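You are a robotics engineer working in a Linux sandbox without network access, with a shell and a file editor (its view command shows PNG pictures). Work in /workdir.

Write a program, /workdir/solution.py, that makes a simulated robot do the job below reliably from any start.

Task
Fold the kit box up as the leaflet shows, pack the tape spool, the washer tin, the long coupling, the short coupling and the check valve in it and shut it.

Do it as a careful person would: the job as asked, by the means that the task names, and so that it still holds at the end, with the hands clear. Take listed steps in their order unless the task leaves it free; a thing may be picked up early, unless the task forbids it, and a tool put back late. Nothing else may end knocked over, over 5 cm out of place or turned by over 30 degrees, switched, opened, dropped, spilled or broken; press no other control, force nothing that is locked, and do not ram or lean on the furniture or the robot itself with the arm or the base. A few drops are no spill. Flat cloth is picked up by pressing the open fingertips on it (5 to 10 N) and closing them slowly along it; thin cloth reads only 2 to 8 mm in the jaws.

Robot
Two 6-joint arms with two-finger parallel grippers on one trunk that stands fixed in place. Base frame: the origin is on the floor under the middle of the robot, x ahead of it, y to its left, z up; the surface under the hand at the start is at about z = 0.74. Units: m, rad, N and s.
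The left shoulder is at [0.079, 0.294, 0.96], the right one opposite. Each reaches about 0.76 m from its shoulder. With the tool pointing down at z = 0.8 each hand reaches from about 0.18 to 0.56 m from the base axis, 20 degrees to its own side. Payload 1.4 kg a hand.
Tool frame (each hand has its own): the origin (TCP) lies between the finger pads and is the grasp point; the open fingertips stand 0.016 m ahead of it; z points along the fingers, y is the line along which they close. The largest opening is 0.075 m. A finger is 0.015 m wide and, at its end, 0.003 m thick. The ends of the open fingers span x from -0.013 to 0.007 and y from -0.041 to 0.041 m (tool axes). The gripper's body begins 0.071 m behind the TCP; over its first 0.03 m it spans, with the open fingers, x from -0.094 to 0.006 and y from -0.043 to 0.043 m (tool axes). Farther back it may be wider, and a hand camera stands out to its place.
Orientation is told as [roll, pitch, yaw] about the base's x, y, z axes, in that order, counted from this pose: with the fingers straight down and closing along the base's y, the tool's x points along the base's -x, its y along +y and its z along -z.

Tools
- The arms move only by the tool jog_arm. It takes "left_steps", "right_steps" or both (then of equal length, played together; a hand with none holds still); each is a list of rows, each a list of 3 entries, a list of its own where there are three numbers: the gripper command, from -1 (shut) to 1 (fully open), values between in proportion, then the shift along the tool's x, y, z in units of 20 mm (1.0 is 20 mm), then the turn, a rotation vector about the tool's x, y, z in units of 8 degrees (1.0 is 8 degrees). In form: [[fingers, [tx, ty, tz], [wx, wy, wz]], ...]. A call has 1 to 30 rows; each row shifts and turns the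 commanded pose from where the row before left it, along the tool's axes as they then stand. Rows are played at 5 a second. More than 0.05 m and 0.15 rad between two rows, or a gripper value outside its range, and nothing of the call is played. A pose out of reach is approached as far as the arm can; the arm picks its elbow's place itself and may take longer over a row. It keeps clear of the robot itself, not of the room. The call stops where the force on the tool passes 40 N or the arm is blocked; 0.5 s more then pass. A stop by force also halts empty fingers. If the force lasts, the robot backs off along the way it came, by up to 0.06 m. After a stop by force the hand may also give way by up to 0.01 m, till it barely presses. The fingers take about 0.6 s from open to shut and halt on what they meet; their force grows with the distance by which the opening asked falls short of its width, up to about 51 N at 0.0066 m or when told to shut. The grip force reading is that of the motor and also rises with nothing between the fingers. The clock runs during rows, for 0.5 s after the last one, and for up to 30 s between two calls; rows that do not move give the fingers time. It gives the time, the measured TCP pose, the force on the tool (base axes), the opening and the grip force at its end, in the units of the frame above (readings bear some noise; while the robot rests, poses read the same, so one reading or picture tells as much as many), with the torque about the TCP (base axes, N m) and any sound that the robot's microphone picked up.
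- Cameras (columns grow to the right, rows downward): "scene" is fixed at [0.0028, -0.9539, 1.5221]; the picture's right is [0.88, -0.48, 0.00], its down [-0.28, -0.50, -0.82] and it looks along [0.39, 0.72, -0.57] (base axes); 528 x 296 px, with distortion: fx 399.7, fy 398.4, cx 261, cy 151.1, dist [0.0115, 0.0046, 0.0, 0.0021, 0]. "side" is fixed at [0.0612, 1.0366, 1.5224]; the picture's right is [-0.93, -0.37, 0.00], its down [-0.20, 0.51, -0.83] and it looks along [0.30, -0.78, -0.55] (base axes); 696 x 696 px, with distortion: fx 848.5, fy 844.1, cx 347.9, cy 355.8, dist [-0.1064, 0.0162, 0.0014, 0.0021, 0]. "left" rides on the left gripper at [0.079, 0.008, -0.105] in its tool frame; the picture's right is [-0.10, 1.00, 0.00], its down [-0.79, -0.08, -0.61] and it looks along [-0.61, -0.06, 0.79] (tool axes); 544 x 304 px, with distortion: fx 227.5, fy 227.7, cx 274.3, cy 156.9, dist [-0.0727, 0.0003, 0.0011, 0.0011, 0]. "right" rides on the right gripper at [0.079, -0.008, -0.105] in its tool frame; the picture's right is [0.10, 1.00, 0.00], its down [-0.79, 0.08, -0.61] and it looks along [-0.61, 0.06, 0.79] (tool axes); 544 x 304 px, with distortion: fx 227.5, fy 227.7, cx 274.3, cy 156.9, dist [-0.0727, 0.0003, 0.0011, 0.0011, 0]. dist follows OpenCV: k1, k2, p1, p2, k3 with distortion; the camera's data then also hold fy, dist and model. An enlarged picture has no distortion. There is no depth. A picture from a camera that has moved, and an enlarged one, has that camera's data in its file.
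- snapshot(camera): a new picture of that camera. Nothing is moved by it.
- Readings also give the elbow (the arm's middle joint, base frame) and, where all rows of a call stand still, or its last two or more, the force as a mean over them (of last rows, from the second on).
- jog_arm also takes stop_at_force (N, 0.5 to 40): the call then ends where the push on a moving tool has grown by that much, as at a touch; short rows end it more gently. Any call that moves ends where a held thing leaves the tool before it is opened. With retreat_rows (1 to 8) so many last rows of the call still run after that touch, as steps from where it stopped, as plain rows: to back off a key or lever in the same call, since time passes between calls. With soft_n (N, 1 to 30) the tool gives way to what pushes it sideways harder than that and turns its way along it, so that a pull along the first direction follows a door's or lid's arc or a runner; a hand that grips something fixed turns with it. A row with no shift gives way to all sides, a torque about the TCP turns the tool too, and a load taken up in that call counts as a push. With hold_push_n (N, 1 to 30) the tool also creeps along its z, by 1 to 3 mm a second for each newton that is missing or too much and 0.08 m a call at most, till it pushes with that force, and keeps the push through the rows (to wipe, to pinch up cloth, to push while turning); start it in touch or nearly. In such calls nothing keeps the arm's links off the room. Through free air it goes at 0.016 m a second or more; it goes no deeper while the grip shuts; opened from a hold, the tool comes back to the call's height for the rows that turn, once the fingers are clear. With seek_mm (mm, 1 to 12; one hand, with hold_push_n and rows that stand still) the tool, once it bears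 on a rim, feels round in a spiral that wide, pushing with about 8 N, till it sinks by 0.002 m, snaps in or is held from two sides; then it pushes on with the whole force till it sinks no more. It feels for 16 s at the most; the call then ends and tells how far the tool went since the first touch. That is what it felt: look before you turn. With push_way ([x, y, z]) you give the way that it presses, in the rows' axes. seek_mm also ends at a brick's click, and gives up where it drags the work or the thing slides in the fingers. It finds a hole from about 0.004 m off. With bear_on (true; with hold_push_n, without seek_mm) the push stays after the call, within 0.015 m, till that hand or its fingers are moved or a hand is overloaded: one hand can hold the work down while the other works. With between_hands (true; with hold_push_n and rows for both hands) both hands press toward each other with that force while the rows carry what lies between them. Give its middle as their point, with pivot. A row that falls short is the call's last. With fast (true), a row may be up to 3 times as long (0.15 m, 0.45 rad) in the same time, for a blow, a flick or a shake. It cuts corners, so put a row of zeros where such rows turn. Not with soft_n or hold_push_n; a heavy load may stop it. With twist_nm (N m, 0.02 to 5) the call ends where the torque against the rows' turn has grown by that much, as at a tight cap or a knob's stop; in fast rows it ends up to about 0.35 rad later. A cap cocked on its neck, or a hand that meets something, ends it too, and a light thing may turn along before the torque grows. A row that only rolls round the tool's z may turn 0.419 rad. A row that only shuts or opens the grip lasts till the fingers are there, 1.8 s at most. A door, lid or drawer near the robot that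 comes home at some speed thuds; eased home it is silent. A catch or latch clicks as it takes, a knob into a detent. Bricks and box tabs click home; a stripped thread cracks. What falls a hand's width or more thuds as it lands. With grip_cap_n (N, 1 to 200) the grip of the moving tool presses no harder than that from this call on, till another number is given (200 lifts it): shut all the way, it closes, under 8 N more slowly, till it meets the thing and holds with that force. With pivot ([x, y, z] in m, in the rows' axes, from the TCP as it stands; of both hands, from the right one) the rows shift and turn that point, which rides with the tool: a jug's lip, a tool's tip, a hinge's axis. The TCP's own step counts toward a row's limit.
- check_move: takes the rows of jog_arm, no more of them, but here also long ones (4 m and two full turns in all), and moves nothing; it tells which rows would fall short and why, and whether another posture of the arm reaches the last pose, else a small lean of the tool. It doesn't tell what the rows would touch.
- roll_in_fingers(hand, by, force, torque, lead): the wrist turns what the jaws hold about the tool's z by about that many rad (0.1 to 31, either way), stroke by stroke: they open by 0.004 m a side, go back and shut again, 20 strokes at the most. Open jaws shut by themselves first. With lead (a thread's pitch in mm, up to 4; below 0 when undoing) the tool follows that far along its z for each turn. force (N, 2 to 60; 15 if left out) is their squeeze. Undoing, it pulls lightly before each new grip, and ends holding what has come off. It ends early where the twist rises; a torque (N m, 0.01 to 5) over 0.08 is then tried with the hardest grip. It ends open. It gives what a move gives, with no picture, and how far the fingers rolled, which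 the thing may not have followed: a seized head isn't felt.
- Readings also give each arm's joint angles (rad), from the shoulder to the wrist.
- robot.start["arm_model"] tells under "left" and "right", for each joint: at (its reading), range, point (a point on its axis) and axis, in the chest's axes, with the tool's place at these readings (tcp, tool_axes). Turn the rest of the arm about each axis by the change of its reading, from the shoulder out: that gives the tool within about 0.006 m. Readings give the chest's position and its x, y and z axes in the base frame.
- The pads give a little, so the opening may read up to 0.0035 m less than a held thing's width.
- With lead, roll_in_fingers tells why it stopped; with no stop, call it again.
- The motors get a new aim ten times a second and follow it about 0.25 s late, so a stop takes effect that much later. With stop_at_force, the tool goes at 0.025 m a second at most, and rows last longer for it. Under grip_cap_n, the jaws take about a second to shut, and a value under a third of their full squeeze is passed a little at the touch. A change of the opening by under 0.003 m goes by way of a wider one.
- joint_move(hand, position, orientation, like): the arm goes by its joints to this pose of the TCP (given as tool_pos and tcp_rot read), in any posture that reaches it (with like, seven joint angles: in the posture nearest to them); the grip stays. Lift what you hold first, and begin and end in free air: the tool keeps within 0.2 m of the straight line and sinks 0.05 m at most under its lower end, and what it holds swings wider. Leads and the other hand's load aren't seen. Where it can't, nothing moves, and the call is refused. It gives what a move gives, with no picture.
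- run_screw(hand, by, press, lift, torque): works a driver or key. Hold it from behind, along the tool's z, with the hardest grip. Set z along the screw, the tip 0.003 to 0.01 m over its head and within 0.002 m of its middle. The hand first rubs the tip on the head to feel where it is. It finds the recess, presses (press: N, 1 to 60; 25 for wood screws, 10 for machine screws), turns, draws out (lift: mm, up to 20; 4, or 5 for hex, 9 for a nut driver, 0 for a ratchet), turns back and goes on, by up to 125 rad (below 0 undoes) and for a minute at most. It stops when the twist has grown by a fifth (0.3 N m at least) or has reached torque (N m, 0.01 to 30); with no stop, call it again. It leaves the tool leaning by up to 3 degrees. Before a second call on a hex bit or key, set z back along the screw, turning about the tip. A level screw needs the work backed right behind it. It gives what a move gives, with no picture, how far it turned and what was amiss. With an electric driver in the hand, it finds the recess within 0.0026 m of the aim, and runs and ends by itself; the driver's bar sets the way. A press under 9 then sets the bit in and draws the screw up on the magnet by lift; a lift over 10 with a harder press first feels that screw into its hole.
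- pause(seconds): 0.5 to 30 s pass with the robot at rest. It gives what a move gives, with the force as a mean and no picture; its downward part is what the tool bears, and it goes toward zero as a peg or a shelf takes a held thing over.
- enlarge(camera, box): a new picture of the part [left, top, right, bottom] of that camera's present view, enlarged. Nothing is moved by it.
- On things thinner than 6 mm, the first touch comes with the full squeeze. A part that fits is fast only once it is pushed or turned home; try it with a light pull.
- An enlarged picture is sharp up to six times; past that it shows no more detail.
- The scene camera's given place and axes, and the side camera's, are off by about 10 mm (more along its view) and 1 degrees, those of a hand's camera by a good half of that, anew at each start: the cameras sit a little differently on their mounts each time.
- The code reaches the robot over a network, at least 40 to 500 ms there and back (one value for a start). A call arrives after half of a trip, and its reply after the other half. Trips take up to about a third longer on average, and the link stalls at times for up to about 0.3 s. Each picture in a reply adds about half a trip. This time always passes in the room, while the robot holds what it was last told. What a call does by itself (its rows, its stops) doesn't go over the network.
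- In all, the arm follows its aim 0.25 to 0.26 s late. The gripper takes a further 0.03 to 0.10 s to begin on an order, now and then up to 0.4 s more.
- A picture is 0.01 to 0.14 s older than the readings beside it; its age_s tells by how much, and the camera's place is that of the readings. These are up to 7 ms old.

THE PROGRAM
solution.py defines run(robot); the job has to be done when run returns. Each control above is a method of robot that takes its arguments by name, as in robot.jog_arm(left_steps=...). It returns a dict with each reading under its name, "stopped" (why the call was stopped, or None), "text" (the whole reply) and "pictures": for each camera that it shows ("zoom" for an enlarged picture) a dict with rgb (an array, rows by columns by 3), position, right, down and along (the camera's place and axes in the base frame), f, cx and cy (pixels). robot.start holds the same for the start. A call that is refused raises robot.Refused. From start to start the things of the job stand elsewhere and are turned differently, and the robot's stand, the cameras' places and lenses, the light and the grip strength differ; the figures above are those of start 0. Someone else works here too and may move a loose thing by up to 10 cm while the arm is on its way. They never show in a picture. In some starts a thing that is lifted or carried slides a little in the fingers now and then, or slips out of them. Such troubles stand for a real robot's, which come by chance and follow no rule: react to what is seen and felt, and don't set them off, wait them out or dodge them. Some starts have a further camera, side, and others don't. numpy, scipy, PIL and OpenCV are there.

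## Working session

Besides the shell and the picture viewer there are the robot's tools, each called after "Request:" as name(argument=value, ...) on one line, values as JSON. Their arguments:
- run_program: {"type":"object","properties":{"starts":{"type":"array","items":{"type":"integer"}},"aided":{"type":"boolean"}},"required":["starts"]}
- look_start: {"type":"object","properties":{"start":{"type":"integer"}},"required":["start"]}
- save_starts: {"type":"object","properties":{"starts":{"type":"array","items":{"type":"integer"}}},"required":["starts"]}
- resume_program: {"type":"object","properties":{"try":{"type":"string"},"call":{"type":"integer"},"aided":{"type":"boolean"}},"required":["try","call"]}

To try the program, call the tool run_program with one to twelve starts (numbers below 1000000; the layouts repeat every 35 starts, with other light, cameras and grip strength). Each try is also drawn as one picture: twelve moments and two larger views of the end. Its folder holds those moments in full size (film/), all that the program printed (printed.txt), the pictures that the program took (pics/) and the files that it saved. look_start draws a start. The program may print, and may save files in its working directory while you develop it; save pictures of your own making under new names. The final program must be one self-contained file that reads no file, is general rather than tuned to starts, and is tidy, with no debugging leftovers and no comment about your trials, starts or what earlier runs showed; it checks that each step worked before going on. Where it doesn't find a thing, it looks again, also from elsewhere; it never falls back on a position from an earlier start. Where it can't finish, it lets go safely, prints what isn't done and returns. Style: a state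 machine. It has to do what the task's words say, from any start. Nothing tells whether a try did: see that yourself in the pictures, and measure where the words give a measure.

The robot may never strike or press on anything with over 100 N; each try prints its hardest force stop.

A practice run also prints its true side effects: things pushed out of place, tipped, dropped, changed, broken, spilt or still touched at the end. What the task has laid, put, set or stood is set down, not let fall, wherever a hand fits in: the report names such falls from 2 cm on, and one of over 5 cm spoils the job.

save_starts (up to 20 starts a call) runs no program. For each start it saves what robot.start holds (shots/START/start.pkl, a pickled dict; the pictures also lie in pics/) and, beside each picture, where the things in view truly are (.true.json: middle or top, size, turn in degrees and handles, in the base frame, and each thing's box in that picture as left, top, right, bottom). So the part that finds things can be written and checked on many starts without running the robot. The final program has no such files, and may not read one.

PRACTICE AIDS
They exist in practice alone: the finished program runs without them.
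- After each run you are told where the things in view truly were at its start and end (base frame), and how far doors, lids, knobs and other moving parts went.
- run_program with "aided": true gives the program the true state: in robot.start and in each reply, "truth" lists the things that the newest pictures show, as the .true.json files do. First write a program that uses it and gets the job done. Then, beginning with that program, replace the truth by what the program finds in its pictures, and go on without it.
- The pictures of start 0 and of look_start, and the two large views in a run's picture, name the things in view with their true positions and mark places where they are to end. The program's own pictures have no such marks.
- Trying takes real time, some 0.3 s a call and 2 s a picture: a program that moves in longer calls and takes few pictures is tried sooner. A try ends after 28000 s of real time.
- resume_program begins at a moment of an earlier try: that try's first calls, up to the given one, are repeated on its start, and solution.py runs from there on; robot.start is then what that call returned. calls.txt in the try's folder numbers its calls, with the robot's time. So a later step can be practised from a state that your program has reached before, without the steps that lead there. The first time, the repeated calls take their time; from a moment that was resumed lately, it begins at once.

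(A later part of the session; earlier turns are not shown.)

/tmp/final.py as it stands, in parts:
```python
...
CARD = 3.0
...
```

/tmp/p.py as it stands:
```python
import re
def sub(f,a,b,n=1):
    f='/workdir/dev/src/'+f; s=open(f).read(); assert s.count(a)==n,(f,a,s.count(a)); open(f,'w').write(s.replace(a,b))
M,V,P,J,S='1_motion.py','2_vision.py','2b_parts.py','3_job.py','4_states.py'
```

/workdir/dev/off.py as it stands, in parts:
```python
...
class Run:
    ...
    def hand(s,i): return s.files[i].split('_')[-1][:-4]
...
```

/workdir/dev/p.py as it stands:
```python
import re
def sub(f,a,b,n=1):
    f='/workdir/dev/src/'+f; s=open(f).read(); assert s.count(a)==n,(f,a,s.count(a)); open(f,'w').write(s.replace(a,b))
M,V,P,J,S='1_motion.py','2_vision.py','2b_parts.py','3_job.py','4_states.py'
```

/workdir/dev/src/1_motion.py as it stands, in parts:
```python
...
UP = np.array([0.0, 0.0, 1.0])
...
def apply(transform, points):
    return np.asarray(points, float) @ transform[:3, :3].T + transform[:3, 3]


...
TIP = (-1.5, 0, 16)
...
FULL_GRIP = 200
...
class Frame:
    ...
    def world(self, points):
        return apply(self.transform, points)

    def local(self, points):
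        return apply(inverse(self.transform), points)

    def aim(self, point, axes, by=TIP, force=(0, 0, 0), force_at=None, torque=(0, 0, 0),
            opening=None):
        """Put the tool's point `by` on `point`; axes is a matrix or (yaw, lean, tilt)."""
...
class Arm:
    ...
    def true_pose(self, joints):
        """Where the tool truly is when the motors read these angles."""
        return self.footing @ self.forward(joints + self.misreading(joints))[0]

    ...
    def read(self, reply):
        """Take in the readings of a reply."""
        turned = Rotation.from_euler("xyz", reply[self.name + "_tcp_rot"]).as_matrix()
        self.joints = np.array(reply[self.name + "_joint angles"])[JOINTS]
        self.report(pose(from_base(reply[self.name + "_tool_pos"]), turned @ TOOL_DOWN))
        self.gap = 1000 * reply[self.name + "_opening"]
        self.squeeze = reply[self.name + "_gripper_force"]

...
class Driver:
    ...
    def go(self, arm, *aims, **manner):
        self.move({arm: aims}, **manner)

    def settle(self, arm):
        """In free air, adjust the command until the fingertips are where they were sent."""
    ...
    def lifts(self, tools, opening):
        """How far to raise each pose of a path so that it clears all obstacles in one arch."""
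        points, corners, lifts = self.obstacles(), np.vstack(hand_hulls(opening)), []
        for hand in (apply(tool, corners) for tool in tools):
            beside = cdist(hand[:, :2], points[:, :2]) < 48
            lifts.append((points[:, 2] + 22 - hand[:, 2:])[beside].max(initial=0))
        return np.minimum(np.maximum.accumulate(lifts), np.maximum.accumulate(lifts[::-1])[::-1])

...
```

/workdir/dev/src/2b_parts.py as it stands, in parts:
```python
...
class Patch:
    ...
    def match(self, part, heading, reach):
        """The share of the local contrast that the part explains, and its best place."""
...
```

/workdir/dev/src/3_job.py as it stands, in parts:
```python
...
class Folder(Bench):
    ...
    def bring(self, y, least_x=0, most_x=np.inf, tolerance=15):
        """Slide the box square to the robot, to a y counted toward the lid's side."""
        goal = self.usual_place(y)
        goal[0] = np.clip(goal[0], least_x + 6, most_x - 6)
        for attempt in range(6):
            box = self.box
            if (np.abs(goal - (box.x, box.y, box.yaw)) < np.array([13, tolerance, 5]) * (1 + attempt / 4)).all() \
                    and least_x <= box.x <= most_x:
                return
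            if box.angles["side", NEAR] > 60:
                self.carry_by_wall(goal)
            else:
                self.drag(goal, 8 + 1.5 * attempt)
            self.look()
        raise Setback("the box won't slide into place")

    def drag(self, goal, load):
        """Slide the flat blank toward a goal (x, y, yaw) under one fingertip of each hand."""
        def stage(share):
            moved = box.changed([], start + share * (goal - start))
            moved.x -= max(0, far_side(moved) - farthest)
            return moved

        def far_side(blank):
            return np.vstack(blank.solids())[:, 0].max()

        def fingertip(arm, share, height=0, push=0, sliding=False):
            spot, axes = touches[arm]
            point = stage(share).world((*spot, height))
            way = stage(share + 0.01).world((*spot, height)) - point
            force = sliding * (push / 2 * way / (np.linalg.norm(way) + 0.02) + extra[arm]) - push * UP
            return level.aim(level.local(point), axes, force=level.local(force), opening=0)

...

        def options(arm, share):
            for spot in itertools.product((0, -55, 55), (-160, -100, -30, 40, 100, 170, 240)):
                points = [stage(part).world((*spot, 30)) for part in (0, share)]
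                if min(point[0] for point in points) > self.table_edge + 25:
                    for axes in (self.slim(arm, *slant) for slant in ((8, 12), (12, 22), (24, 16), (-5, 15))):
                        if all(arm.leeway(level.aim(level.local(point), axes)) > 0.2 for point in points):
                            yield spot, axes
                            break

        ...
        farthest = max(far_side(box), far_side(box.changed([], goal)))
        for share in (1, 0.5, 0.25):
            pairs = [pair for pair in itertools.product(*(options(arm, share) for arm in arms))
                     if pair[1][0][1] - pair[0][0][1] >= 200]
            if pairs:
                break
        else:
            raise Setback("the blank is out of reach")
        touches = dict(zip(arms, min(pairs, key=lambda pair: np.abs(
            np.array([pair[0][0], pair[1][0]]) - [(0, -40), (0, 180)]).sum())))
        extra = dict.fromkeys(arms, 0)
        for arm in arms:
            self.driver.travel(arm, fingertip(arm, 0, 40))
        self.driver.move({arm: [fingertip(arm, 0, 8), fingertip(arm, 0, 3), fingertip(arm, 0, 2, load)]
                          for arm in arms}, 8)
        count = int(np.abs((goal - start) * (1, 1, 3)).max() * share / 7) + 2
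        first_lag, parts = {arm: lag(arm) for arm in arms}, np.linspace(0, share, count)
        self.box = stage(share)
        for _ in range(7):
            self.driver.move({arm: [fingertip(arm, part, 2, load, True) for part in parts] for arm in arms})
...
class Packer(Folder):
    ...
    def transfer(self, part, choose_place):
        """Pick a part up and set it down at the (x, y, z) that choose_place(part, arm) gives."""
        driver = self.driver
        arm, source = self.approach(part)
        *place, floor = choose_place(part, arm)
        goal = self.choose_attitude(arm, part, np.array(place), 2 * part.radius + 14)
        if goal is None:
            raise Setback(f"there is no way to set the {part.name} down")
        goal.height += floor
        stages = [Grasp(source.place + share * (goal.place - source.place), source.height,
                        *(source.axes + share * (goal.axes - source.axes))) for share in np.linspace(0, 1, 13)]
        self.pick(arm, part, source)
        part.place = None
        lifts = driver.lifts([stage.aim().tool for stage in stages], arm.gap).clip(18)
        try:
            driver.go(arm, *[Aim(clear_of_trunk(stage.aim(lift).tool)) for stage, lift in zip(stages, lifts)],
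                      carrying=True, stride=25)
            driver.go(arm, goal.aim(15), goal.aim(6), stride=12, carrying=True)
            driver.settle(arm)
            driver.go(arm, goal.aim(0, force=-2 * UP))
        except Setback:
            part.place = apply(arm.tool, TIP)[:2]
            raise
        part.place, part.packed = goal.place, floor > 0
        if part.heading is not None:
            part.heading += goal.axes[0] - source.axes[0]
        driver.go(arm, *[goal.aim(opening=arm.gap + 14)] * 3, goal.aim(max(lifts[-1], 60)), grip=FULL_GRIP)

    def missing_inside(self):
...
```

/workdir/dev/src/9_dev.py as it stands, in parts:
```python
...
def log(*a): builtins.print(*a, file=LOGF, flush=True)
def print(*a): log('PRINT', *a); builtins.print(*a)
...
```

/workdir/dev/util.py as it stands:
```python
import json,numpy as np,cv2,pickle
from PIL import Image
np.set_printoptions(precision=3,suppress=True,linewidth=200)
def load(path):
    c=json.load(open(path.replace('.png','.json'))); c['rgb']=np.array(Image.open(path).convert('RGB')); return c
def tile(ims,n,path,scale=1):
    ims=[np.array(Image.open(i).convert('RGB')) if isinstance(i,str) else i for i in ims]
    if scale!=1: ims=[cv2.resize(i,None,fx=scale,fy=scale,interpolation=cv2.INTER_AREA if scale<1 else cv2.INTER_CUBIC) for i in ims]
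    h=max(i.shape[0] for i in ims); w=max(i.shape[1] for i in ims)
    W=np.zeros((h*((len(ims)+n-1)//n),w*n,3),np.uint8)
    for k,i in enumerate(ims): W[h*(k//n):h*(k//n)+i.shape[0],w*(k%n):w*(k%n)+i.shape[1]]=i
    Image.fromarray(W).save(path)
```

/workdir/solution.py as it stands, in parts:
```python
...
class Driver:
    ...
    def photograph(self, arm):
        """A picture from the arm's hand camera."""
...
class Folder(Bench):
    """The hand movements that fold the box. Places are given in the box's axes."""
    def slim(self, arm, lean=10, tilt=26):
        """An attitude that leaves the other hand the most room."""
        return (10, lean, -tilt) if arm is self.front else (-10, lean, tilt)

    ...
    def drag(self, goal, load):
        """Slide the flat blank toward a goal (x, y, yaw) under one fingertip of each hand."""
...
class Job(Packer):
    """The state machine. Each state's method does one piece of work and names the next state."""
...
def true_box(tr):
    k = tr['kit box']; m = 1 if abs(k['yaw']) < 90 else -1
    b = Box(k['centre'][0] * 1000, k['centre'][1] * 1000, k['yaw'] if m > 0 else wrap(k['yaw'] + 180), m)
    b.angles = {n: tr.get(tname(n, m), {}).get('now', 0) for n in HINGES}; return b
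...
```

```bash
cd /workdir; awk '/== CREASE_SIDES/{p=1} /== FOLD_SIDES/{p=0} p' runs/078_start113/log.txt | grep -v "^    \. " | cut -c1-120 | awk '/drag/{n++; last=$0; next} {if(n)print n, last; n=0; print}' | head -70
```

```text
== CREASE_SIDES call 94 clock 217.9 real 261
3   drag [2.6 0.  0. ] [-3.2  2.1  0. ]
  FIT#1 0.94 426.1 -121.8 23.3 (427 -122 23)
3   drag [-0.7 -1.1  0. ] [1.1 1.1 0. ]
  FIT#2 0.95 422.5 -122.7 21.0 (424 -122 21)
4   drag [-2.3 -1.6  0. ] [-3.3  0.9  0. ]
  FIT#3 0.94 419.8 -122.3 19.1 (421 -122 19)
2   drag [-3.2 -1.4  0. ] [0.2 1.3 0. ]
  FIT#4 0.94 418.0 -123.0 18.0 (419 -123 18)
5   drag [-2.7 -1.3  0. ] [-1.6  0.6  0. ]
  FIT#5 0.94 416.5 -123.5 17.1 (418 -123 17)
5   drag [-1.8 -2.3  0. ] [-0.7  1.2  0. ]
  FIT#6 0.94 416.1 -123.9 16.6 (417 -123 17)
PRINT While creasing the side walls: the box won't slide into place.
== CREASE_SIDES call 170 clock 408.4 real 415
  FIT#7 0.95 416.0 -123.5 16.5 (417 -123 17)
3   drag [-2.4 -0.9  0. ] [-3.6 -0.1  0. ]
  FIT#8 0.95 412.9 -124.8 14.7 (414 -124 15)
3   drag [-0.8 -0.5  0. ] [-1.7  0.8  0. ]
  FIT#9 0.95 411.9 -124.9 14.1 (413 -125 14)
3   drag [-2.8 -1.   0. ] [1.2 1.  0. ]
  FIT#10 0.95 411.5 -125.0 13.8 (413 -125 14)
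4   drag [-2.5 -1.4  0. ] [-0.5  0.3  0. ]
  FIT#11 0.95 410.7 -125.2 13.2 (412 -125 13)
4   drag [-2.6 -1.1  0. ] [-1.7 -0.4  0. ]
  FIT#12 0.95 410.1 -125.0 12.8 (411 -125 13)
5   drag [-1.7 -1.5  0. ] [-3.5  0.1  0. ]
  FIT#13 0.95 409.5 -125.1 12.5 (411 -125 12)
PRINT While creasing the side walls: the box won't slide into place.
== CREASE_SIDES call 250 clock 603.7 real 578
  FIT#14 0.94 409.6 -125.0 12.4 (411 -125 12)
7   drag [7.8 1.6 0. ] [-1.6  0.   0. ]
  FIT#15 0.95 406.6 -126.4 10.9 (408 -126 11)
3   drag [-3.2 -1.5  0. ] [ 0.9 -0.9  0. ]
  FIT#16 0.95 405.4 -125.6 10.1 (406 -125 10)
3   drag [-0.5 -0.2  0. ] [-1.6 -0.4  0. ]
  FIT#17 0.94 404.3 -125.9 9.6 (406 -125 10)
3   drag [-2.8 -0.7  0. ] [ 0.7 -1.1  0. ]
  FIT#18 0.95 403.7 -125.8 9.4 (405 -125 9)
  FIT#19 0.86 403.1 -124.8 9.3 (405 -125 9)
  table [-147.     0.1    1.4]
  pinch (-142.2, 0) True [(56, 13), (49, 10), (47, 13), (47, 13), (47, 13), (47, 15), (47, 14)]
  FIT#20 0.95 402.1 -125.7 9.3 (403 -126 9) Sn=12(12)
== CREASE_SIDES call 318 clock 758.6 real 711
7   drag [5.5 0.3 0. ] [-1.  -0.9  0. ]
  FIT#21 0.95 399.1 -125.6 7.7 (400 -125 8) Sn=12(12)
3   drag [-0.7 -0.9  0. ] [ 1.3 -0.2  0. ]
  FIT#22 0.95 398.2 -125.4 7.4 (400 -125 7) Sn=12(12)
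  FIT#23 0.87 397.6 -125.0 7.3 (400 -125 7)
  table [-148.9   -2.     1.2]
  pinch (-142.2, 0) True [(56, 14), (48, 14), (48, 12), (47, 13), (47, 14), (47, 14), (46, 13)]
  FIT#24 0.94 396.4 -125.6 7.3 (397 -125 7) Sn=23(23)
== CREASE_SIDES call 362 clock 852.0 real 782
3   drag [-3.4 -0.9  0. ] [ 2.7 -0.6  0. ]
  FIT#25 0.94 392.4 -121.6 4.8 (394 -121 5) Sn=23(23)
  FIT#26 0.90 394.3 -120.1 4.7 (394 -121 5)
  table [143.4 -18.5  -1. ]
  pinch (142.2, -20) True [(54, 13), (54, 13), (48, 11), (47, 14), (47, 14), (47, 14), (47, 14)]
  FIT#27 0.94 393.0 -121.4 4.9 (394 -121 5) Sn=23(23) Sf=14(14)
== CREASE_SIDES call 392 clock 917.4 real 835
  FIT#28 0.94 394.1 -119.8 4.8 (394 -121 5)
  table [142.4 -19.8  -0.8]
  pinch (142.2, -20) True [(49, 15), (48, 14), (48, 15), (47, 14), (47, 13), (47, 13), (46, 14)]
  FIT#29 0.95 395.2 -121.2 5.4 (396 -121 5) Sn=23(23) Sf=21(21)
== CREASE_SIDES call 411 clock 956.8 real 865
```

```bash
cd /workdir; for s in 110 107 121 74; do echo "--- $s"; grep -B2 -A2 "TEXT.*stop" runs/078_start$s/log.txt | cut -c1-260 | head -24; done
```

```text
--- 110
  grip long coupling 31.099999999999998 21.6
    part 71 transfer long coupling [ 313 -383   22]
   TEXT 79 transfer ['stopped in row 3 (right hand): the force on the tool passed its limit at 40 N (the readings are from after the stop); the commande']
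   TEXT 80 transfer ['stopped in row 3 (right hand): the force on the tool passed its limit at 46 N (the readings are from after the stop); the commande']
   TEXT 81 transfer ['stopped in row 3 (right hand): the force on the tool passed its limit at 43 N (the readings are from after the stop); the commande']
   TEXT 82 transfer ['stopped in row 3 (right hand): the force on the tool passed its limit at 46 N (the readings are from after the stop); the commande']
PRINT While clearing room to fold: a move was stopped.
== CLEAR call 89 clock 185.7 real 210
--- 107
  close-up tape spool 0.88 [348.6 244. ]
  grip tape spool 50.4 24.2
   TEXT 76 transfer ['stopped in row 15 (left hand): the held thing left the tool; the commanded pose is now the measured one']
    part 76 transfer tape spool [357 319   8]
PRINT While clearing room to fold: a move was stopped.
--- 121
    part 57 transfer tape spool [440 383  30]
    part 58 transfer tape spool [439 383  16]
   TEXT 61 transfer ['stopped in row 1 (left hand): the force on the tool passed its limit at 40 N (the readings are from after the stop); the commanded']
    part 61 transfer tape spool [435 383   8]
== CLEAR call 62 clock 153.7 real 208
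--
  table [-150.4   -4.3   -3.9]
  table [-144.6   -3.4   -3.6]
   TEXT 138 crease ['stopped in row 7 (right hand): the force on the tool passed its limit at 40 N (the readings are from after the stop); the commande']
    . 138 crease y=-124
    . 139 crease Sn=4
--- 74
    . 340 roll_front_wall top=74 EnF=98
    . 341 roll_front_wall top=98 inner=23 Sn=91 EnF=93 EfF=92
   TEXT 342 roll_front_wall ['stopped in row 6 (right hand): the held thing left the tool; the commanded pose is now the measured one']
    . 342 roll_front_wall inner=55
    . 343 roll_front_wall EnF=90 EfF=90
--
    part 530 transfer tape spool [344 -57  85]
    part 531 transfer tape spool [340 -54  25]
   TEXT 540 transfer ['stopped in row 1 (left hand): the force on the tool passed its limit at 40 N (the readings are from after the stop); the commanded']
    part 540 transfer tape spool [339 -62  11]
== PACK call 541 clock 1316.3 real 1265
```

```bash
cd /workdir; cat > dev/e44.py <<'E'
exec(open('/workdir/dev/off.py').read())
for run,ns in (('078_start110',range(74,86)),('078_start121',range(56,63)),('078_start74',range(530,542))):
    R=Run(run); print(run)
    for c in R.calls:
        if c['n'] in ns and c['name']=='jog_arm':
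            for a in R.job.driver.arms:
                if a.name+'_steps' in c['args']:
                    a=copy.copy(a); a.heading=c['arms'][a.name]['heading']; a.read(c['r']); W=a.true_pose(c['arms'][a.name]['wanted'])
                    print(' ',c['n'],c['by'],c['args'][a.name+'_steps'],apply(W,TIP).round(),(apply(a.tool,TIP)-apply(W,TIP)).round(1),'F',c['r'][a.name+'_force'],'gap',round(a.gap,1),c['r']['stopped'] and 'STOP', np.round(c['r'][a.name+'_joint angles'],2).tolist() if c['r']['stopped'] else '')
E
python dev/e44.py; grep -n "def settle" -A22 dev/src/1_motion.py;  grep -n "def rejoin" -A24 dev/src/1_motion.py
```

```text
078_start110
  74 transfer 3 [ 322. -385.    8.] [-2.1  0.1  9.3] F [-5.4, 1.2, 25.5] gap 20.0 None 
  75 transfer 3 [ 322. -385.    8.] [-3.   0.4  7.6] F [-5.1, 3.8, 29.3] gap 20.0 None 
  76 transfer 3 [ 322. -385.    8.] [-3.5  0.3  6.7] F [-5.1, 2.8, 30.3] gap 20.0 None 
  77 transfer 3 [ 322. -385.    8.] [-3.5  0.5  6.3] F [-6.9, 1.0, 34.4] gap 20.0 None 
  78 transfer 3 [ 322. -385.    8.] [-3.2  0.5  6.1] F [-8.6, 2.6, 37.6] gap 20.0 None 
  79 transfer 3 [ 322. -385.    8.] [-0.9  0.  10. ] F [-0.2, 0.7, 6.9] gap 20.0 STOP [-0.31, 0.32, 0.0, 2.38, 0.23, 1.59, 0.06]
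  80 transfer 3 [330. 330. 170.] [ 3.  -0.2  1. ] F [-0.2, -1.4, 0.1] gap 0.0 STOP [-0.0, 0.12, 0.0, 1.9, 1.11, 1.55, -0.81]
  80 transfer 3 [ 322. -385.    8.] [-0.7  0.1  9.9] F [-1.4, 1.7, 7.6] gap 20.0 STOP [-0.31, 0.33, 0.0, 2.38, 0.23, 1.59, 0.06]
  81 transfer 3 [330. 330. 170.] [ 2.1 -0.6  1.3] F [0.0, -0.6, -0.4] gap 0.0 STOP [-0.0, 0.12, 0.0, 1.89, 1.11, 1.55, -0.81]
  81 transfer 3 [ 322. -385.    8.] [-0.6 -0.1 10. ] F [-1.0, 1.0, 6.4] gap 20.0 STOP [-0.31, 0.33, 0.0, 2.38, 0.23, 1.59, 0.06]
  82 transfer 3 [330. 330. 170.] [ 2.  -0.7  1.4] F [0.8, 0.5, -0.6] gap 0.0 STOP [-0.0, 0.12, 0.0, 1.89, 1.11, 1.55, -0.81]
  82 transfer 3 [ 322. -385.    8.] [-0.5 -0.4  9.9] F [-1.1, 1.1, 7.2] gap 20.0 STOP [-0.31, 0.33, 0.0, 2.38, 0.23, 1.59, 0.06]
  83 insist 3 [332. 329. 171.] [-0.  -0.7  0.4] F [0.3, 0.7, -2.3] gap 0.0 None 
  84 insist 3 [ 322. -385.   18.] [-0.1  0.2 -0.2] F [-1.2, -1.0, 8.3] gap 19.8 None 
  85 insist 5 [332. 329. 172.] [ 0.3 -0.5  0.1] F [0.6, -0.1, -3.7] gap 0.0 None 
078_start121
  56 pick 9 [237. 163.   3.] [ 0.3  0.3 -0.8] F [3.0, -0.5, 5.5] gap 49.0 None 
  57 transfer 27 [440. 385.  25.] [ 0.1 -0.3 -1. ] F [-5.3, -0.4, 1.7] gap 49.0 None 
  58 transfer 4 [440. 385.   9.] [-1.  -0.7  1.7] F [0.4, -0.8, 6.5] gap 49.0 None 
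  59 transfer 3 [440. 385.   9.] [-0.9 -0.5  1.6] F [-6.7, -1.9, 4.5] gap 49.0 None 
  60 transfer 3 [440. 385.   3.] [-0.6 -0.2  7. ] F [-2.3, -2.3, 10.0] gap 49.0 None 
  61 transfer 9 [440. 385.  63.] [ -2.5   0.1 -63. ] F [-1.1, -0.1, 3.0] gap 63.0 STOP [-0.22, 0.68, 0.0, 1.84, 0.42, 1.56, 0.0]
  62 transfer 9 [440. 385.  63.] [-1.1 -0.1  0.8] F [-0.6, 0.5, -3.7] gap 63.0 None 
  62 transfer 9 [ 330. -330.  170.] [-3.2  0.1 -2.1] F [2.2, -0.5, -0.2] gap 0.0 None 
078_start74
  530 transfer 29 [345. -53.  76.] [ 0.9 -3.   1.9] F [-3.8, 3.7, 0.3] gap 49.6 None 
  531 transfer 8 [345. -53.  12.] [-3.4 -0.1  5.9] F [1.0, 0.0, 5.6] gap 49.3 None 
  532 transfer 3 [345. -53.  12.] [-3.5 -1.1  4.8] F [0.0, 0.4, 6.6] gap 49.3 None 
  533 transfer 3 [345. -53.  12.] [-3.3 -1.8  4.1] F [-6.2, 6.6, 7.0] gap 49.3 None 
  534 transfer 3 [345. -53.  12.] [-3.1 -2.5  3.3] F [-6.2, 5.9, 7.9] gap 49.3 None 
  535 transfer 3 [345. -53.  12.] [-2.7 -3.3  3.1] F [-0.7, -0.8, 8.9] gap 49.3 None 
  536 transfer 3 [345. -53.  12.] [-2.5 -3.1  2.6] F [-0.3, 1.0, 10.9] gap 49.3 None 
  537 transfer 3 [345. -53.  12.] [-2.1 -3.4  2.2] F [-0.4, -0.2, 10.5] gap 49.3 None 
  538 transfer 3 [345. -53.  12.] [-2.1 -4.3  1.6] F [0.2, -2.6, 11.0] gap 49.0 None 
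  539 transfer 3 [345. -53.   6.] [-2.5 -5.   6.3] F [-1.6, -0.6, 13.0] gap 49.0 None 
  540 transfer 10 [345. -53.  79.] [  3.5  -3.1 -77.5] F [-0.4, -0.1, 3.6] gap 63.2 STOP [0.78, 0.88, 0.0, 1.45, 0.74, 1.5, 1.62]
  541 transfer 11 [345. -53.  79.] [ 5.5  9.5 -7.3] F [0.0, -0.3, -3.6] gap 63.2 None 
  541 transfer 11 [ 330. -330.  170.] [-3.3 -1.5 -0.9] F [5.2, -0.5, -0.2] gap 0.0 None 
436:    def settle(self, arm):
437-        """In free air, adjust the command until the fingertips are where they were sent."""
438-        for attempt in range(7):
439-            if np.linalg.norm(apply(arm.tool, TIP) - apply(arm.target, TIP)) < 1.8 + 0.3 * attempt:
440-                return
441-            miss = arm.wanted - arm.joints
442-            miss *= np.abs(miss) > np.array([2, 2, 2, 4, 5, 10]) / 1000
443-            reversing = miss * arm.heading < 0      # these would overshoot, so they start gently
444-            arm.steer(miss, 0)
445-            arm.trim = arm.trim + np.where(reversing, -0.005 * arm.heading, np.clip(0.8 * miss, -0.012, 0.012))
446-            self.go(arm, Aim(arm.target))
447-
448-    def lifts(self, tools, opening):
449-        """How far to raise each pose of a path so that it clears all obstacles in one arch."""
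450-        points, corners, lifts = self.obstacles(), np.vstack(hand_hulls(opening)), []
451-        for hand in (apply(tool, corners) for tool in tools):
452-            beside = cdist(hand[:, :2], points[:, :2]) < 48
453-            lifts.append((points[:, 2] + 22 - hand[:, 2:])[beside].max(initial=0))
454-        return np.minimum(np.maximum.accumulate(lifts), np.maximum.accumulate(lifts[::-1])[::-1])
455-
456-    def travel(self, arm, aim):
457-        """Swing through free air by way of the joints, no lower than the lower end."""
458-        last, reached = arm.readings_for(aim.tool)
420:    def rejoin(self, plans, row):
421-        """A stop slackens both arms: plans that lead back to their commands and go on."""
422-        rests, joins = {}, {}
423-        for arm in self.arms:
424-            rows = plans.get(arm) or [(arm.command, arm.opening)]
425-            rests[arm] = rows[min(row, len(rows) - 1):]
426-            arm.command = arm.reported
427-            joins[arm] = straight(arm.command, rests[arm][0][0], 30, 0.1)
428-        count = max(map(len, joins.values()))
429-        return {arm: [(command, rests[arm][0][1]) for command in
430-                      [arm.command] * (count - len(joins[arm])) + joins[arm]] + rests[arm]
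431-                for arm in self.arms}
432-
433-    def go(self, arm, *aims, **manner):
434-        self.move({arm: aims}, **manner)
435-
436-    def settle(self, arm):
437-        """In free air, adjust the command until the fingertips are where they were sent."""
438-        for attempt in range(7):
439-            if np.linalg.norm(apply(arm.tool, TIP) - apply(arm.target, TIP)) < 1.8 + 0.3 * attempt:
440-                return
441-            miss = arm.wanted - arm.joints
442-            miss *= np.abs(miss) > np.array([2, 2, 2, 4, 5, 10]) / 1000
443-            reversing = miss * arm.heading < 0      # these would overshoot, so they start gently
444-            arm.steer(miss, 0)
```

```bash
cd /workdir; cat > dev/e45.py <<'E'
import glob,re,sys
import numpy as np
for d in sorted(sum((glob.glob('runs/'+p) for p in sys.argv[1:]),[])):
    out=[];last=None;dr=False
    for l in open(d+'/log.txt'):
        if l.startswith('  drag'): dr=True
        if l.startswith('  pinch'): out.append('|')
        if l.startswith('== FOLD_SIDES'): break
        m=re.match(r'  FIT#\d+ \S+ (\S+) (\S+) (\S+)',l)
        if m:
            p=np.array([float(x) for x in m.groups()])
            if last is None or dr: out.append('%d,%d,%d'%tuple(p.round()))
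            last=p;dr=False
    print(d[5:].replace('start',''),*out[:9])
E
python dev/e45.py '074*' '077*' '078*'
```

```text
074_36 393,-76,-28 380,-116,-7 380,-122,-4 | 383,-123,-1 | | | |
074_40 420,-30,-6 401,-109,-3 | | | |
074_43 436,-120,29 406,-128,12 392,-127,4 | | | |
074_44 372,-13,-19 374,-110,-7 380,-120,-4 | | | 380,-119,-3 | |
074_45 486,-129,6 462,-126,4 | | 398,-120,3 | |
074_46 432,-83,6 407,-116,3 | | | | 393,-118,2 | |
074_47 459,31,13 415,-101,5 | 408,-118,3 | 394,-119,2 | |
074_49 498,13,-9 411,113,-3 | | 392,118,-2 | |
074_50 452,34,-22 457,119,-5 | 454,126,-2 | 391,121,0 | |
074_70 441,-6,0 403,-108,-1 | | 388,-116,-1 | |
074_77 478,-19,3 451,106,3 | | 392,117,2 | | |
074_88 469,-104,-6 403,-119,-3 | | 388,-119,-2 | |
077_106 394,-78,-28 375,-114,-12 377,-122,-7 378,-123,-6 | 378,-123,-5 378,-123,-5 378,-123,-4 |
077_117 457,31,13 411,-105,4 | | 393,-116,2 | |
077_120 449,34,-22 456,115,-7 454,123,-4 | | 395,121,-1 | |
077_72 492,19,-34 441,-112,-7 446,-121,-4 | 446,-124,-2 | 388,-119,-1 | |
077_73 440,-129,-35 445,-117,-17 447,-120,-10 447,-121,-7 | 448,-124,-3 | 388,-118,-1 |
077_74 430,-3,2
077_76 480,-128,-27 399,-120,-9 396,-122,-3 | 395,-124,-3 | | |
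077_81 431,-81,6 405,-118,3 | | 393,-120,2 | | |
077_83 398,-116,0 | | | | |
077_86 402,37,-28 372,-102,-11 379,-121,-5 | 380,-124,-3 | | |
077_87 333,-183,-52 385,99,-10 388,123,-4 | | | |
077_89 477,-35,-23 444,-109,-8 447,-119,-5 | | 391,-118,-2 | |
078_105 440,-5,0 403,-104,-2 | 394,-118,-1 | 396,-124,-1 | | |
078_107 490,18,-34 442,-104,-9 445,-119,-4 | 444,-122,-3 | 389,-119,-1 | |
078_108 439,-127,-35 448,-120,-22 447,-121,-16 448,-121,-12 446,-121,-10 446,-122,-9 | 444,-122,-8 444,-122,-7
078_110 421,-29,-6 403,-107,-3 | | 390,-114,-1 | |
078_113 434,-121,29 426,-122,23 422,-123,21 420,-122,19 418,-123,18 416,-124,17 416,-124,17 413,-125,15 412,-125,14
078_114 371,-14,-19 375,-105,-8 380,-120,-4 | 380,-124,-3 | | |
078_116 431,-82,6 405,-118,3 | | 391,-120,2 | | |
078_118 398,-119,0 391,-122,0 | | | | |
078_121 401,37,-28 371,-104,-5 380,-123,-2 | | | |
078_123 470,-104,-6 408,-119,-4 | | 389,-120,-2 | |
078_74 429,-3,2 402,-106,1 | | 388,-116,0 | | |
078_89 477,-35,-23 445,-109,-8 447,-120,-5 | | 390,-118,-2 | |
```

```bash
cd /workdir; cat dev/build.py; python dev/build.py - 078_start113 94; cat >> solution.py <<'E'

import inspect
def experiment(s):
    way = -1
    for load, slant in [(8,(8,12)),(6,(8,12)),(4,(8,12)),(2.5,(8,12)),(12,(8,12)),(8,(8,0)),(8,(8,-5)),(8,(12,25)),(8,(24,12)),(8,(0,4)),(5,(8,0)),(5,(24,12))]:
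        s.slim = lambda arm, *_: Folder.slim(s, arm, *slant)
        s.box = b = true_box(TRUTH)
        goal = np.array([420, -120, 12 + 13 * np.sign(12 - b.yaw)])
        s.drag(goal, load)
        s.driver.photograph(s.front)
        a = true_box(TRUTH)
        log('RES', load, slant, round(b.yaw), round(a.yaw), goal[2], 'eff', round((a.yaw - b.yaw) / (goal[2] - b.yaw), 2))
    raise Halt
Job.on_crease_sides = experiment
E
```

```text
"""build.py [STOP_STATE|-] [run_dir_prefix call]  -> solution.py (dev build)"""
import sys,glob,base64
a=sys.argv[1:]; st=None
if len(a)>2:
    d=glob.glob(f'/workdir/runs/{a[1]}*')[0]; st=base64.b64encode(open(f'{d}/state_{a[2]}.pkl','rb').read()).decode(); print(d)
src=''.join(open(f).read() for f in sorted(glob.glob('/workdir/dev/src/*.py')))+f'\nSTATE={st!r}\nSTOP={a[0] if a else None!r}\n'
compile(src,'s','exec'); open('/workdir/solution.py','w').write(src)
/workdir/runs/078_start113
```

Request:
resume_program(try="078_start113", call=94, aided=true)

```text
start 113: the program crashed; ended at 384 s after 87 calls; force stops 0; side effects: none; picture: runs/081_start113/film.png
truly, at the start (base frame, m): kit box middle [0.436, -0.12, 0.741], turned 29.0 degrees; tape spool middle [0.371, 0.245, 0.748], turned -27.0 degrees; kit box inside top [0.435, -0.119, 0.743], turned 29.0 degrees; washer tin middle [0.525, 0.204, 0.75], turned 116.0 degrees; long coupling middle [0.373, -0.528, 0.761], turned 105.0 degrees; short coupling middle [0.234, -0.385, 0.754], turned -155.0 degrees; check valve middle [0.559, -0.333, 0.752], turned -153.0 degrees; kit box left lid wing middle [0.245, 0.006, 0.741], turned to 0.0 degrees (shut 90.0, open 0.0); kit box lid middle [0.34, 0.055, 0.741], turned to 0.0 degrees (shut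 90.0, open 0.0); kit box left front ear middle [0.383, -0.266, 0.741], turned to -0.0 degrees (shut 90.0, open 0.0); kit box lid flap middle [0.296, 0.136, 0.741], turned to 0.0 degrees (shut 90.0, open 0.0); kit box left back ear middle [0.285, -0.087, 0.741], turned to 0.0 degrees (shut 90.0, open 0.0); kit box back wall middle [0.387, -0.031, 0.741], turned to -0.0 degrees (shut 90.0, open 0.0); kit box left side middle [0.333, -0.177, 0.741], turned to 0.0 degrees (shut 90.0, open 0.0); kit box inner wall middle [0.513, -0.26, 0.741], turned to -0.0 degrees (shut 90.0, open 0.0); kit box wall top middle [0.499, -0.235, 0.741], turned to -0.0 degrees (shut 90.0, open 0.0)
truly, at the end (base frame, m): kit box middle [0.421, -0.119, 0.741], turned 11.0 degrees; tape spool middle [0.381, 0.385, 0.748], turned -2.0 degrees; kit box inside top [0.42, -0.118, 0.743], turned 11.0 degrees; washer tin middle [0.499, 0.388, 0.75], turned 137.0 degrees; long coupling middle [0.373, -0.528, 0.761], turned 105.0 degrees; short coupling middle [0.234, -0.385, 0.754], turned -155.0 degrees; check valve middle [0.496, -0.386, 0.752], turned -161.0 degrees; kit box lid middle [0.381, 0.076, 0.742], turned to -0.0 degrees (shut 90.0, open 0.0); kit box front wall middle [0.441, -0.22, 0.742], turned to 0.0 degrees (shut 90.0, open 0.0); kit box left lid wing middle [0.276, 0.058, 0.742], turned to 0.3 degrees (shut 90.0, open 0.0); kit box back wall middle [0.4, -0.019, 0.742], turned to 0.0 degrees (shut 90.0, open 0.0); kit box wall top middle [0.446, -0.248, 0.742], turned to 0.0 degrees (shut 90.0, open 0.0); kit box left side middle [0.306, -0.142, 0.742], turned to 0.2 degrees (shut 90.0, open 0.0); kit box left front ear middle [0.326, -0.243, 0.742], turned to 0.0 degrees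 (shut 90.0, open 0.0); kit box left back ear middle [0.286, -0.043, 0.742], turned to 0.3 degrees (shut 90.0, open 0.0); kit box inner wall middle [0.452, -0.276, 0.742], turned to -0.0 degrees (shut 90.0, open 0.0)
truly, parts that move: kit box left lid wing turns from 90 (shut) to 0 (open) degrees: 0 at the start, 0 to 0.3 on the way, 0.3 at the end; kit box lid turns from 90 (shut) to 0 (open) degrees: 0 at the start, 0 to 0 on the way, -0 at the end; kit box left front ear turns from 90 (shut) to 0 (open) degrees: -0 at the start, -0 to -0 on the way, 0 at the end; kit box lid flap turns from 90 (shut) to 0 (open) degrees: 0 at the start, 0 to 0.3 on the way, 0.3 at the end; kit box left back ear turns from 90 (shut) to 0 (open) degrees: 0 at the start, 0 to 0.3 on the way, 0.3 at the end; kit box back wall turns from 90 (shut) to 0 (open) degrees: -0 at the start, -0 to -0 on the way, 0 at the end; kit box left side turns from 90 (shut) to 0 (open) degrees: 0 at the start, 0 to 0.2 on the way, 0.2 at the end; kit box inner wall turns from 90 (shut) to 0 (open) degrees: -0 at the start, -0 to -0 on the way, -0 at the end
While creasing the side walls: a move fell short.
EXC
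Traceback (most recent call last):
  File "solution.py", line 2226, in run
    log('END clock', ROBOT.clock, 'real', round(time.time() - T0)); REC['job'] = job; open('rec.pkl', 'wb').write(dumps(REC))
                                                                                                                  ~~~~~^^^^^
  File "solution.py", line 2157, in dumps
    f = io.BytesIO(); _P(f).dump(o); return f.getvalue()
                      ~~~~~~~~~~^^^
AttributeError: Can't get local object 'experiment.<locals>.<lambda>'
```

```bash
cd /workdir; grep "RES\|PRINT\|Trace\|Error" runs/081*/log.txt
```

```text
RES 8 (8, 12) 29 24 -1.0 eff 0.17
RES 6 (8, 12) 24 21 -1.0 eff 0.12
RES 4 (8, 12) 21 18 -1.0 eff 0.14
RES 2.5 (8, 12) 18 15 -1.0 eff 0.16
RES 12 (8, 12) 15 14 -1.0 eff 0.06
RES 8 (8, 0) 14 11 -1.0 eff 0.2
RES 8 (8, -5) 11 13 25.0 eff 0.14
RES 8 (12, 25) 13 11 -1.0 eff 0.14
PRINT While creasing the side walls: a move fell short.
Traceback (most recent call last):
AttributeError: Can't get local object 'experiment.<locals>.<lambda>'
PRINT EXC
```

```bash
cd /workdir; cat > /tmp/ed.py <<'E'
exec(open('/workdir/dev/p.py').read())
sub(J,'self.drag(goal, 8 + 1.5 * attempt)','self.drag(goal, by_corners=attempt > 1)')
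sub(J,'''    def drag(self, goal, load):
        """Slide the flat blank toward a goal (x, y, yaw) under one fingertip of each hand."""
''','''    def drag(self, goal, by_corners):
        """Slide the flat blank toward a goal (x, y, yaw) under one fingertip of each hand.

        If the card is too slippery for that, they stand in inner corners of its outline instead.
        """
''')
sub(J,'''            spot, axes = touches[arm]
            point = stage(share).world((*spot, height))
            way = stage(share + 0.01).world((*spot, height)) - point
''','''            (x, y), axes = touches[arm]
            if (x, y) in corners(arm):
                x, height = x - 7 * sliding * np.sign(x), height - CARD
            point = stage(share).world((x, y, height))
            way = stage(share + 0.01).world((x, y, height)) - point
''')
sub(J,'''        def options(arm, share):
            for spot in itertools.product((0, -55, 55), (-160, -100, -30, 40, 100, 170, 240)):
                points = [stage(part).world((*spot, 30)) for part in (0, share)]
                if min(point[0] for point in points) > self.table_edge + 25:
                    for axes in (self.slim(arm, *slant) for slant in ((8, 12), (12, 22), (24, 16), (-5, 15))):
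''','''        def corners(arm):
            x, y = (103, -143) if arm is self.front else (95, 277)
            return [(-np.copysign(x, box.local(stage(1).world((0, y, 0)))[0]), y)] * by_corners

        def drawback(pair):
            return sum(-500 if spot in corners(arm) else abs(spot[0]) + abs(spot[1] - best)
                       for arm, (spot, _), best in zip(arms, pair, (-40, 180)))

        def options(arm, share):
            slants = (8, 12), (-5, 15), (12, 22), (24, 16), (34, 12)
            for spot in (*corners(arm), *itertools.product((0, -55, 55), (-160, -100, -30, 40, 100, 170, 240))):
                points = [stage(part).world((*spot, 30)) for part in (0, share)]
                if min(point[0] for point in points) > self.table_edge + 25:
                    for axes in (self.slim(arm, *slant) for slant in slants):
''')
sub(J,'''        touches = dict(zip(arms, min(pairs, key=lambda pair: np.abs(
            np.array([pair[0][0], pair[1][0]]) - [(0, -40), (0, 180)]).sum())))
        extra = dict.fromkeys(arms, 0)
''','''        touches, extra, load = dict(zip(arms, min(pairs, key=drawback))), dict.fromkeys(arms, 0), 8
        log('  touches', *touches.values(), share)
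''')
sub(J,'''            driver.go(arm, goal.aim(15), goal.aim(6), stride=12, carrying=True)
            driver.settle(arm)
            driver.go(arm, goal.aim(0, force=-2 * UP))
''','''            driver.go(arm, goal.aim(18), stride=12, carrying=True)
            driver.settle(arm)
            for lift in (11, 5, 0):         # a part that has slid in the fingers touches down early
                driver.go(arm, goal.aim(lift, force=-2 * UP * (not lift)), stride=6)
                if arm.load[2] > 15:
                    break
''')
sub(J,'''        driver.go(arm, *[goal.aim(opening=arm.gap + 14)] * 3, goal.aim(max(lifts[-1], 60)), grip=FULL_GRIP)
''','''        lift = max(0, apply(arm.tool, TIP)[2] - goal.height - 2)
        driver.go(arm, goal.aim(lift), *[goal.aim(lift, opening=arm.gap + 14)] * 3, goal.aim(max(lifts[-1], 60)),
                  grip=FULL_GRIP)
''')
E
python /tmp/ed.py; sed -n 133,232p dev/src/1_motion.py; sed -n 248,308p dev/src/1_motion.py;  sed -n 400,420p dev/src/1_motion.py; sed -n 456,490p dev/src/1_motion.py
```

```text
    """A wanted tool pose, the wrench to exert there, and the opening (None keeps it)."""

    def __init__(self, tool, wrench=np.zeros(6), opening=None):
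        self.tool, self.wrench, self.opening = tool, wrench, opening


class Frame:
    """Axes on the table. With mirror -1, y is reversed and all aims come out mirrored."""

    def __init__(self, x=0.0, y=0.0, yaw=0.0, mirror=1):
        self.x, self.y, self.yaw, self.mirror = x, y, yaw, mirror

    @property
    def transform(self):
        return pose((self.x, self.y, 0), spin(UP, self.yaw) * (1, self.mirror, 1))

    def world(self, points):
        return apply(self.transform, points)

    def local(self, points):
        return apply(inverse(self.transform), points)

    def aim(self, point, axes, by=TIP, force=(0, 0, 0), force_at=None, torque=(0, 0, 0),
            opening=None):
        """Put the tool's point `by` on `point`; axes is a matrix or (yaw, lean, tilt)."""
        own, flip = self.transform[:3, :3], np.array([1, self.mirror, 1])
        axes = own @ (attitude(*axes) if np.ndim(axes) == 1 else axes) * flip
        force = own @ force
        lever = axes @ (flip * (by if force_at is None else force_at)) / 1000
        wrench = np.r_[force, np.cross(lever, force) + self.mirror * own @ torque]
        return Aim(pose(self.world(point) - axes @ (flip * by), axes), wrench, opening)


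# ---------------------------------------------------------------- the arms

JOINTS = [0, 1, 3, 4, 5, 6]
STIFFNESS = np.array([80.0, 80, 80, 10, 10, 10])                # N m per rad
FRICTION_LAG = np.array([6, 6.5, 6.5, 21, 18, 16]) / 1000       # rad
LOADED_LAG = np.array([0, 2.1, 2.3, 3, 3, 0]) / 1000            # rad per N m borne
DROOP = np.array([0, -0.42, 0, -3, 0, 0]) / 1000                # rad per N m of weight
FLEX = np.array([0, 0.5, 1, 6, 9, 0]) / 1000                    # the same, unseen by the motors
BACKLASH = np.array([2, 1.5, 0.5, 1.5, 3, 2]) / 1000            # rad
ROW_UNITS = np.repeat([20, np.radians(8)], 3)


class Arm:
    """Kinematics, calibration and command state of one soft arm."""

    def __init__(self, name, start):
        model = start["arm_model"][name]
        chest = from_base(start["chest position"]).round()
        self.name = name
        self.side = 1 if name == "left" else -1
        self.zero = np.array(model["at"])[JOINTS]
        self.limits = np.array(model["range"])[JOINTS]
        self.points = 1000 * np.array(model["point"])[JOINTS] + chest
        self.axes = np.array(model["axis"])[JOINTS]
        self.axes /= np.linalg.norm(self.axes, axis=1)[:, None]
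        self.tool_at_zero = pose(1000 * np.array(model["tcp"]) + chest,
                                 rotation(rotation_vector(np.transpose(model["tool_axes"]))))
        self.offsets = np.zeros(6)          # true minus read joint angles
        self.footing = np.eye(4)            # true place of the whole arm
        self.heading = np.zeros(6)          # the way that each joint last turned
        self.longest_lead = np.array([0.116, 0.35])     # of the command over the tool, m and rad
        self.adrift = False                 # after a stop, the command is known only roughly
        self.read(start)
        self.stated_mount = inverse(self.reported) @ camera_pose(start["pictures"][name])
        self.mount = self.stated_mount      # of the camera on the hand
        self.opening = self.gap
        self.resume()

    def forward(self, joints):
        """Tool pose, Jacobian (m and rad) and joint points."""
        turned, shifted, axes, points = np.eye(3), np.zeros(3), [], []
        for axis, point, angle in zip(self.axes, self.points, joints - self.zero):
            axes.append(turned @ axis)
            points.append(turned @ point + shifted)
            turned = turned @ rotation(axis * angle)
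            shifted = points[-1] - turned @ point
        tool = pose(shifted, turned) @ self.tool_at_zero
        axes, points = np.array(axes), np.array(points)
        return tool, np.vstack([np.cross(axes, tool[:3, 3] - points).T / 1000, axes.T]), points

    def solve(self, tool, joints=None):
        """Joint angles nearest to a tool pose, and whether they reach it."""
        if joints is None:
            wrist = apply(tool, (-44, 0, -190)) - self.points[0]
            azimuth = np.arctan2(wrist[1], wrist[0])
            yaw = np.arctan2(-tool[1, 0] - tool[0, 1], tool[1, 1] - tool[0, 0])
            roll = np.radians(wrap(np.degrees(yaw - azimuth)))
            joints = np.array([-self.side * azimuth, 0.6, 1.6, 0.8, 1.57, self.side * roll])
        for _ in range(25):
            reached, jacobian, _ = self.forward(joints)
            miss = np.r_[(tool - reached)[:3, 3] / 1000,
                         rotation_vector(tool[:3, :3] @ reached[:3, :3].T)]
            if np.abs(miss).max() < 1e-6:
                break
            step = np.linalg.solve(jacobian.T @ jacobian + 1e-5 * np.eye(6), jacobian.T @ miss)
            joints = np.clip(joints + step / max(1, np.abs(step).max() / 0.3), *self.limits.T)
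        return joints, np.abs(miss).max() < 2e-3
        moments = [masses[i:] @ (centres[i:] - points[i]) for i in range(6)]
        return (jacobian[3:].T * np.cross(moments, -0.00981 * UP)).sum(axis=1)

    def misreading(self, joints):
        return self.offsets + FLEX * self.weight(joints)

    def true_pose(self, joints):
        """Where the tool truly is when the motors read these angles."""
        return self.footing @ self.forward(joints + self.misreading(joints))[0]

    def readings_for(self, tool, near=None):
        """The readings at which the tool truly has a pose, and whether it can."""
        tool = inverse(self.footing) @ tool
        near = self.solve(tool)[0] if near is None else near
        misreading = self.misreading(near)
        joints, reached = self.solve(tool, near + misreading)
        return joints - misreading, reached

    def read(self, reply):
        """Take in the readings of a reply."""
        turned = Rotation.from_euler("xyz", reply[self.name + "_tcp_rot"]).as_matrix()
        self.joints = np.array(reply[self.name + "_joint angles"])[JOINTS]
        self.report(pose(from_base(reply[self.name + "_tool_pos"]), turned @ TOOL_DOWN))
        self.gap = 1000 * reply[self.name + "_opening"]
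        self.squeeze = reply[self.name + "_gripper_force"]

    def report(self, reported):
        """Work out the true tool pose from the one that the motors report."""
        self.reported = reported
        self.joints = self.solve(reported, self.joints)[0] - BACKLASH * self.heading
        self.tool = self.true_pose(self.joints)

    def resume(self):
        """Go on from the measured pose, as the controller does after a stop."""
        self.command = self.reported
        self.relax()

    def relax(self):
        """Want nothing more than to stay where the arm has got to."""
        self.wanted, self.wrench, self.trim = self.joints, np.zeros(6), np.zeros(6)

    @property
    def target(self):
        """The true pose that was last aimed at."""
        return self.true_pose(self.wanted)

    def lead(self, joints, wrench):
        """How far the command must lead the joints to beat friction and exert a wrench."""
        jacobian, weight = self.forward(joints)[1], self.weight(joints)
        torque = jacobian.T @ wrench
        give = np.linalg.norm((jacobian @ (torque / STIFFNESS)).reshape(2, 3), axis=1)
        torque /= max(1, *give / self.longest_lead)
        lag = FRICTION_LAG + LOADED_LAG * np.abs(weight - torque)
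        return (lag + BACKLASH) * self.heading + self.trim + DROOP * weight + torque / STIFFNESS

    def steer(self, way, least):
        """Note which joints are to turn by more than `least`, and which way."""
        heading = np.where(np.abs(way) > least, np.sign(way), self.heading)
        self.trim, self.heading = self.trim * (heading == self.heading), heading

    def plan(self, aims, stride, twist):
            return int(stop[1]) if stop else count
        short = re.search(r"out of reach.*?row (\d+)", reply["text"])
        for arm in plans:
            arm.command = commands[arm][int(short[1]) if short else -1]
            arm.adrift |= bool(short)
        if short:
            raise Setback("a move fell short")
        return None

    def anchor(self, arm):
        """In free air, give the controller an uncertain command anew, as an absolute pose."""
        if not arm.adrift:
            return
        arm.adrift = False
        reply = self.call(
            "joint_move", hand=arm.name, like=np.insert(arm.joints, 2, 0).tolist(),
            position=((arm.command[:3, 3] + TABLE_HEIGHT * UP) / 1000).tolist(),
            orientation=Rotation.from_matrix(arm.command[:3, :3] @ TOOL_DOWN).as_euler("xyz").tolist())
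        arm.read(reply)

    def rejoin(self, plans, row):
    def travel(self, arm, aim):
        """Swing through free air by way of the joints, no lower than the lower end."""
        last, reached = arm.readings_for(aim.tool)
        if not reached:
            raise Setback(f"the {arm.name} hand can't reach {aim.tool[:3, 3].round()}")
        swing = last - arm.wanted
        if np.abs(swing).max() < 0.01 and aim.opening == arm.opening:
            return
        rows = max(np.abs(swing).max() / 0.09, np.linalg.norm((aim.tool - arm.target)[:3, 3]) / 28)
        tools = np.array([clear_of_trunk(arm.true_pose(arm.wanted + swing * (1 - np.cos(phase)) / 2))
                          for phase in np.linspace(0, np.pi, int(rows) + 3)[1:-1]])
        tools[:, 2, 3] = tools[:, 2, 3].clip(min(arm.target[2, 3], aim.tool[2, 3]))
        tools[:, 2, 3] += self.lifts(tools, arm.opening if aim.opening is None else aim.opening)
        self.move({arm: [Aim(tool, opening=aim.opening) for tool in tools] + [aim]}, 45, 0.14, FULL_GRIP)

    def photograph(self, arm):
        """A picture from the arm's hand camera."""
        raw = self.call("snapshot", camera=arm.name)["pictures"][arm.name]
        arm.report(camera_pose(raw) @ inverse(arm.stated_mount))
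        other = self.other(arm)
        links = other.forward(other.joints)[2]
        cube = np.array(list(itertools.product((-38, 38), repeat=3)))
        blockers = ([apply(arm.tool, hull) for hull in hand_hulls(arm.gap)[:-3]]
                    + [apply(other.tool, hull) for hull in hand_hulls(other.gap)]
                    + [np.vstack([links[i] + cube, links[i + 1] + cube]) for i in (2, 3, 4)]
                    + [TRUNK])
        return Picture(raw, arm.tool @ arm.mount, blockers)
```

```bash
cd /workdir; cat > /tmp/ed.py <<'E'
exec(open('/workdir/dev/p.py').read())
sub(J,'(95, 277)','(95, 279)')
sub(M,'''        self.squeeze = reply[self.name + "_gripper_force"]
''','''        self.squeeze = reply[self.name + "_gripper_force"]
        self.load = np.array(reply[self.name + "_force"])
''')
E
python /tmp/ed.py; grep -n "force" dev/dry.py; python dev/build.py - && timeout 550 python dev/dry.py 10:190 2>&1 | tail -3; python dev/build.py FOLD_SIDES 078_start113 94
```

```text
pulled washer tin [680.6 225.6]
The box is folded, packed and shut.
  sim s 1315 {'SURVEY': 96, 'CLEAR': 59, 'CREASE_SI': 159, 'FOLD_SIDE': 92, 'FOLD_EARS': 187, 'CREASE_FR': 28, 'ROLL_FRON': 64, 'CREASE_LI': 201, 'FOLD_LID': 93, 'CREASE_BA': 43, 'PACK': 174, 'CHECK': 15, 'SHUT': 87, 'PRESS_HOM': 17} real 38
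/workdir/runs/078_start113
```

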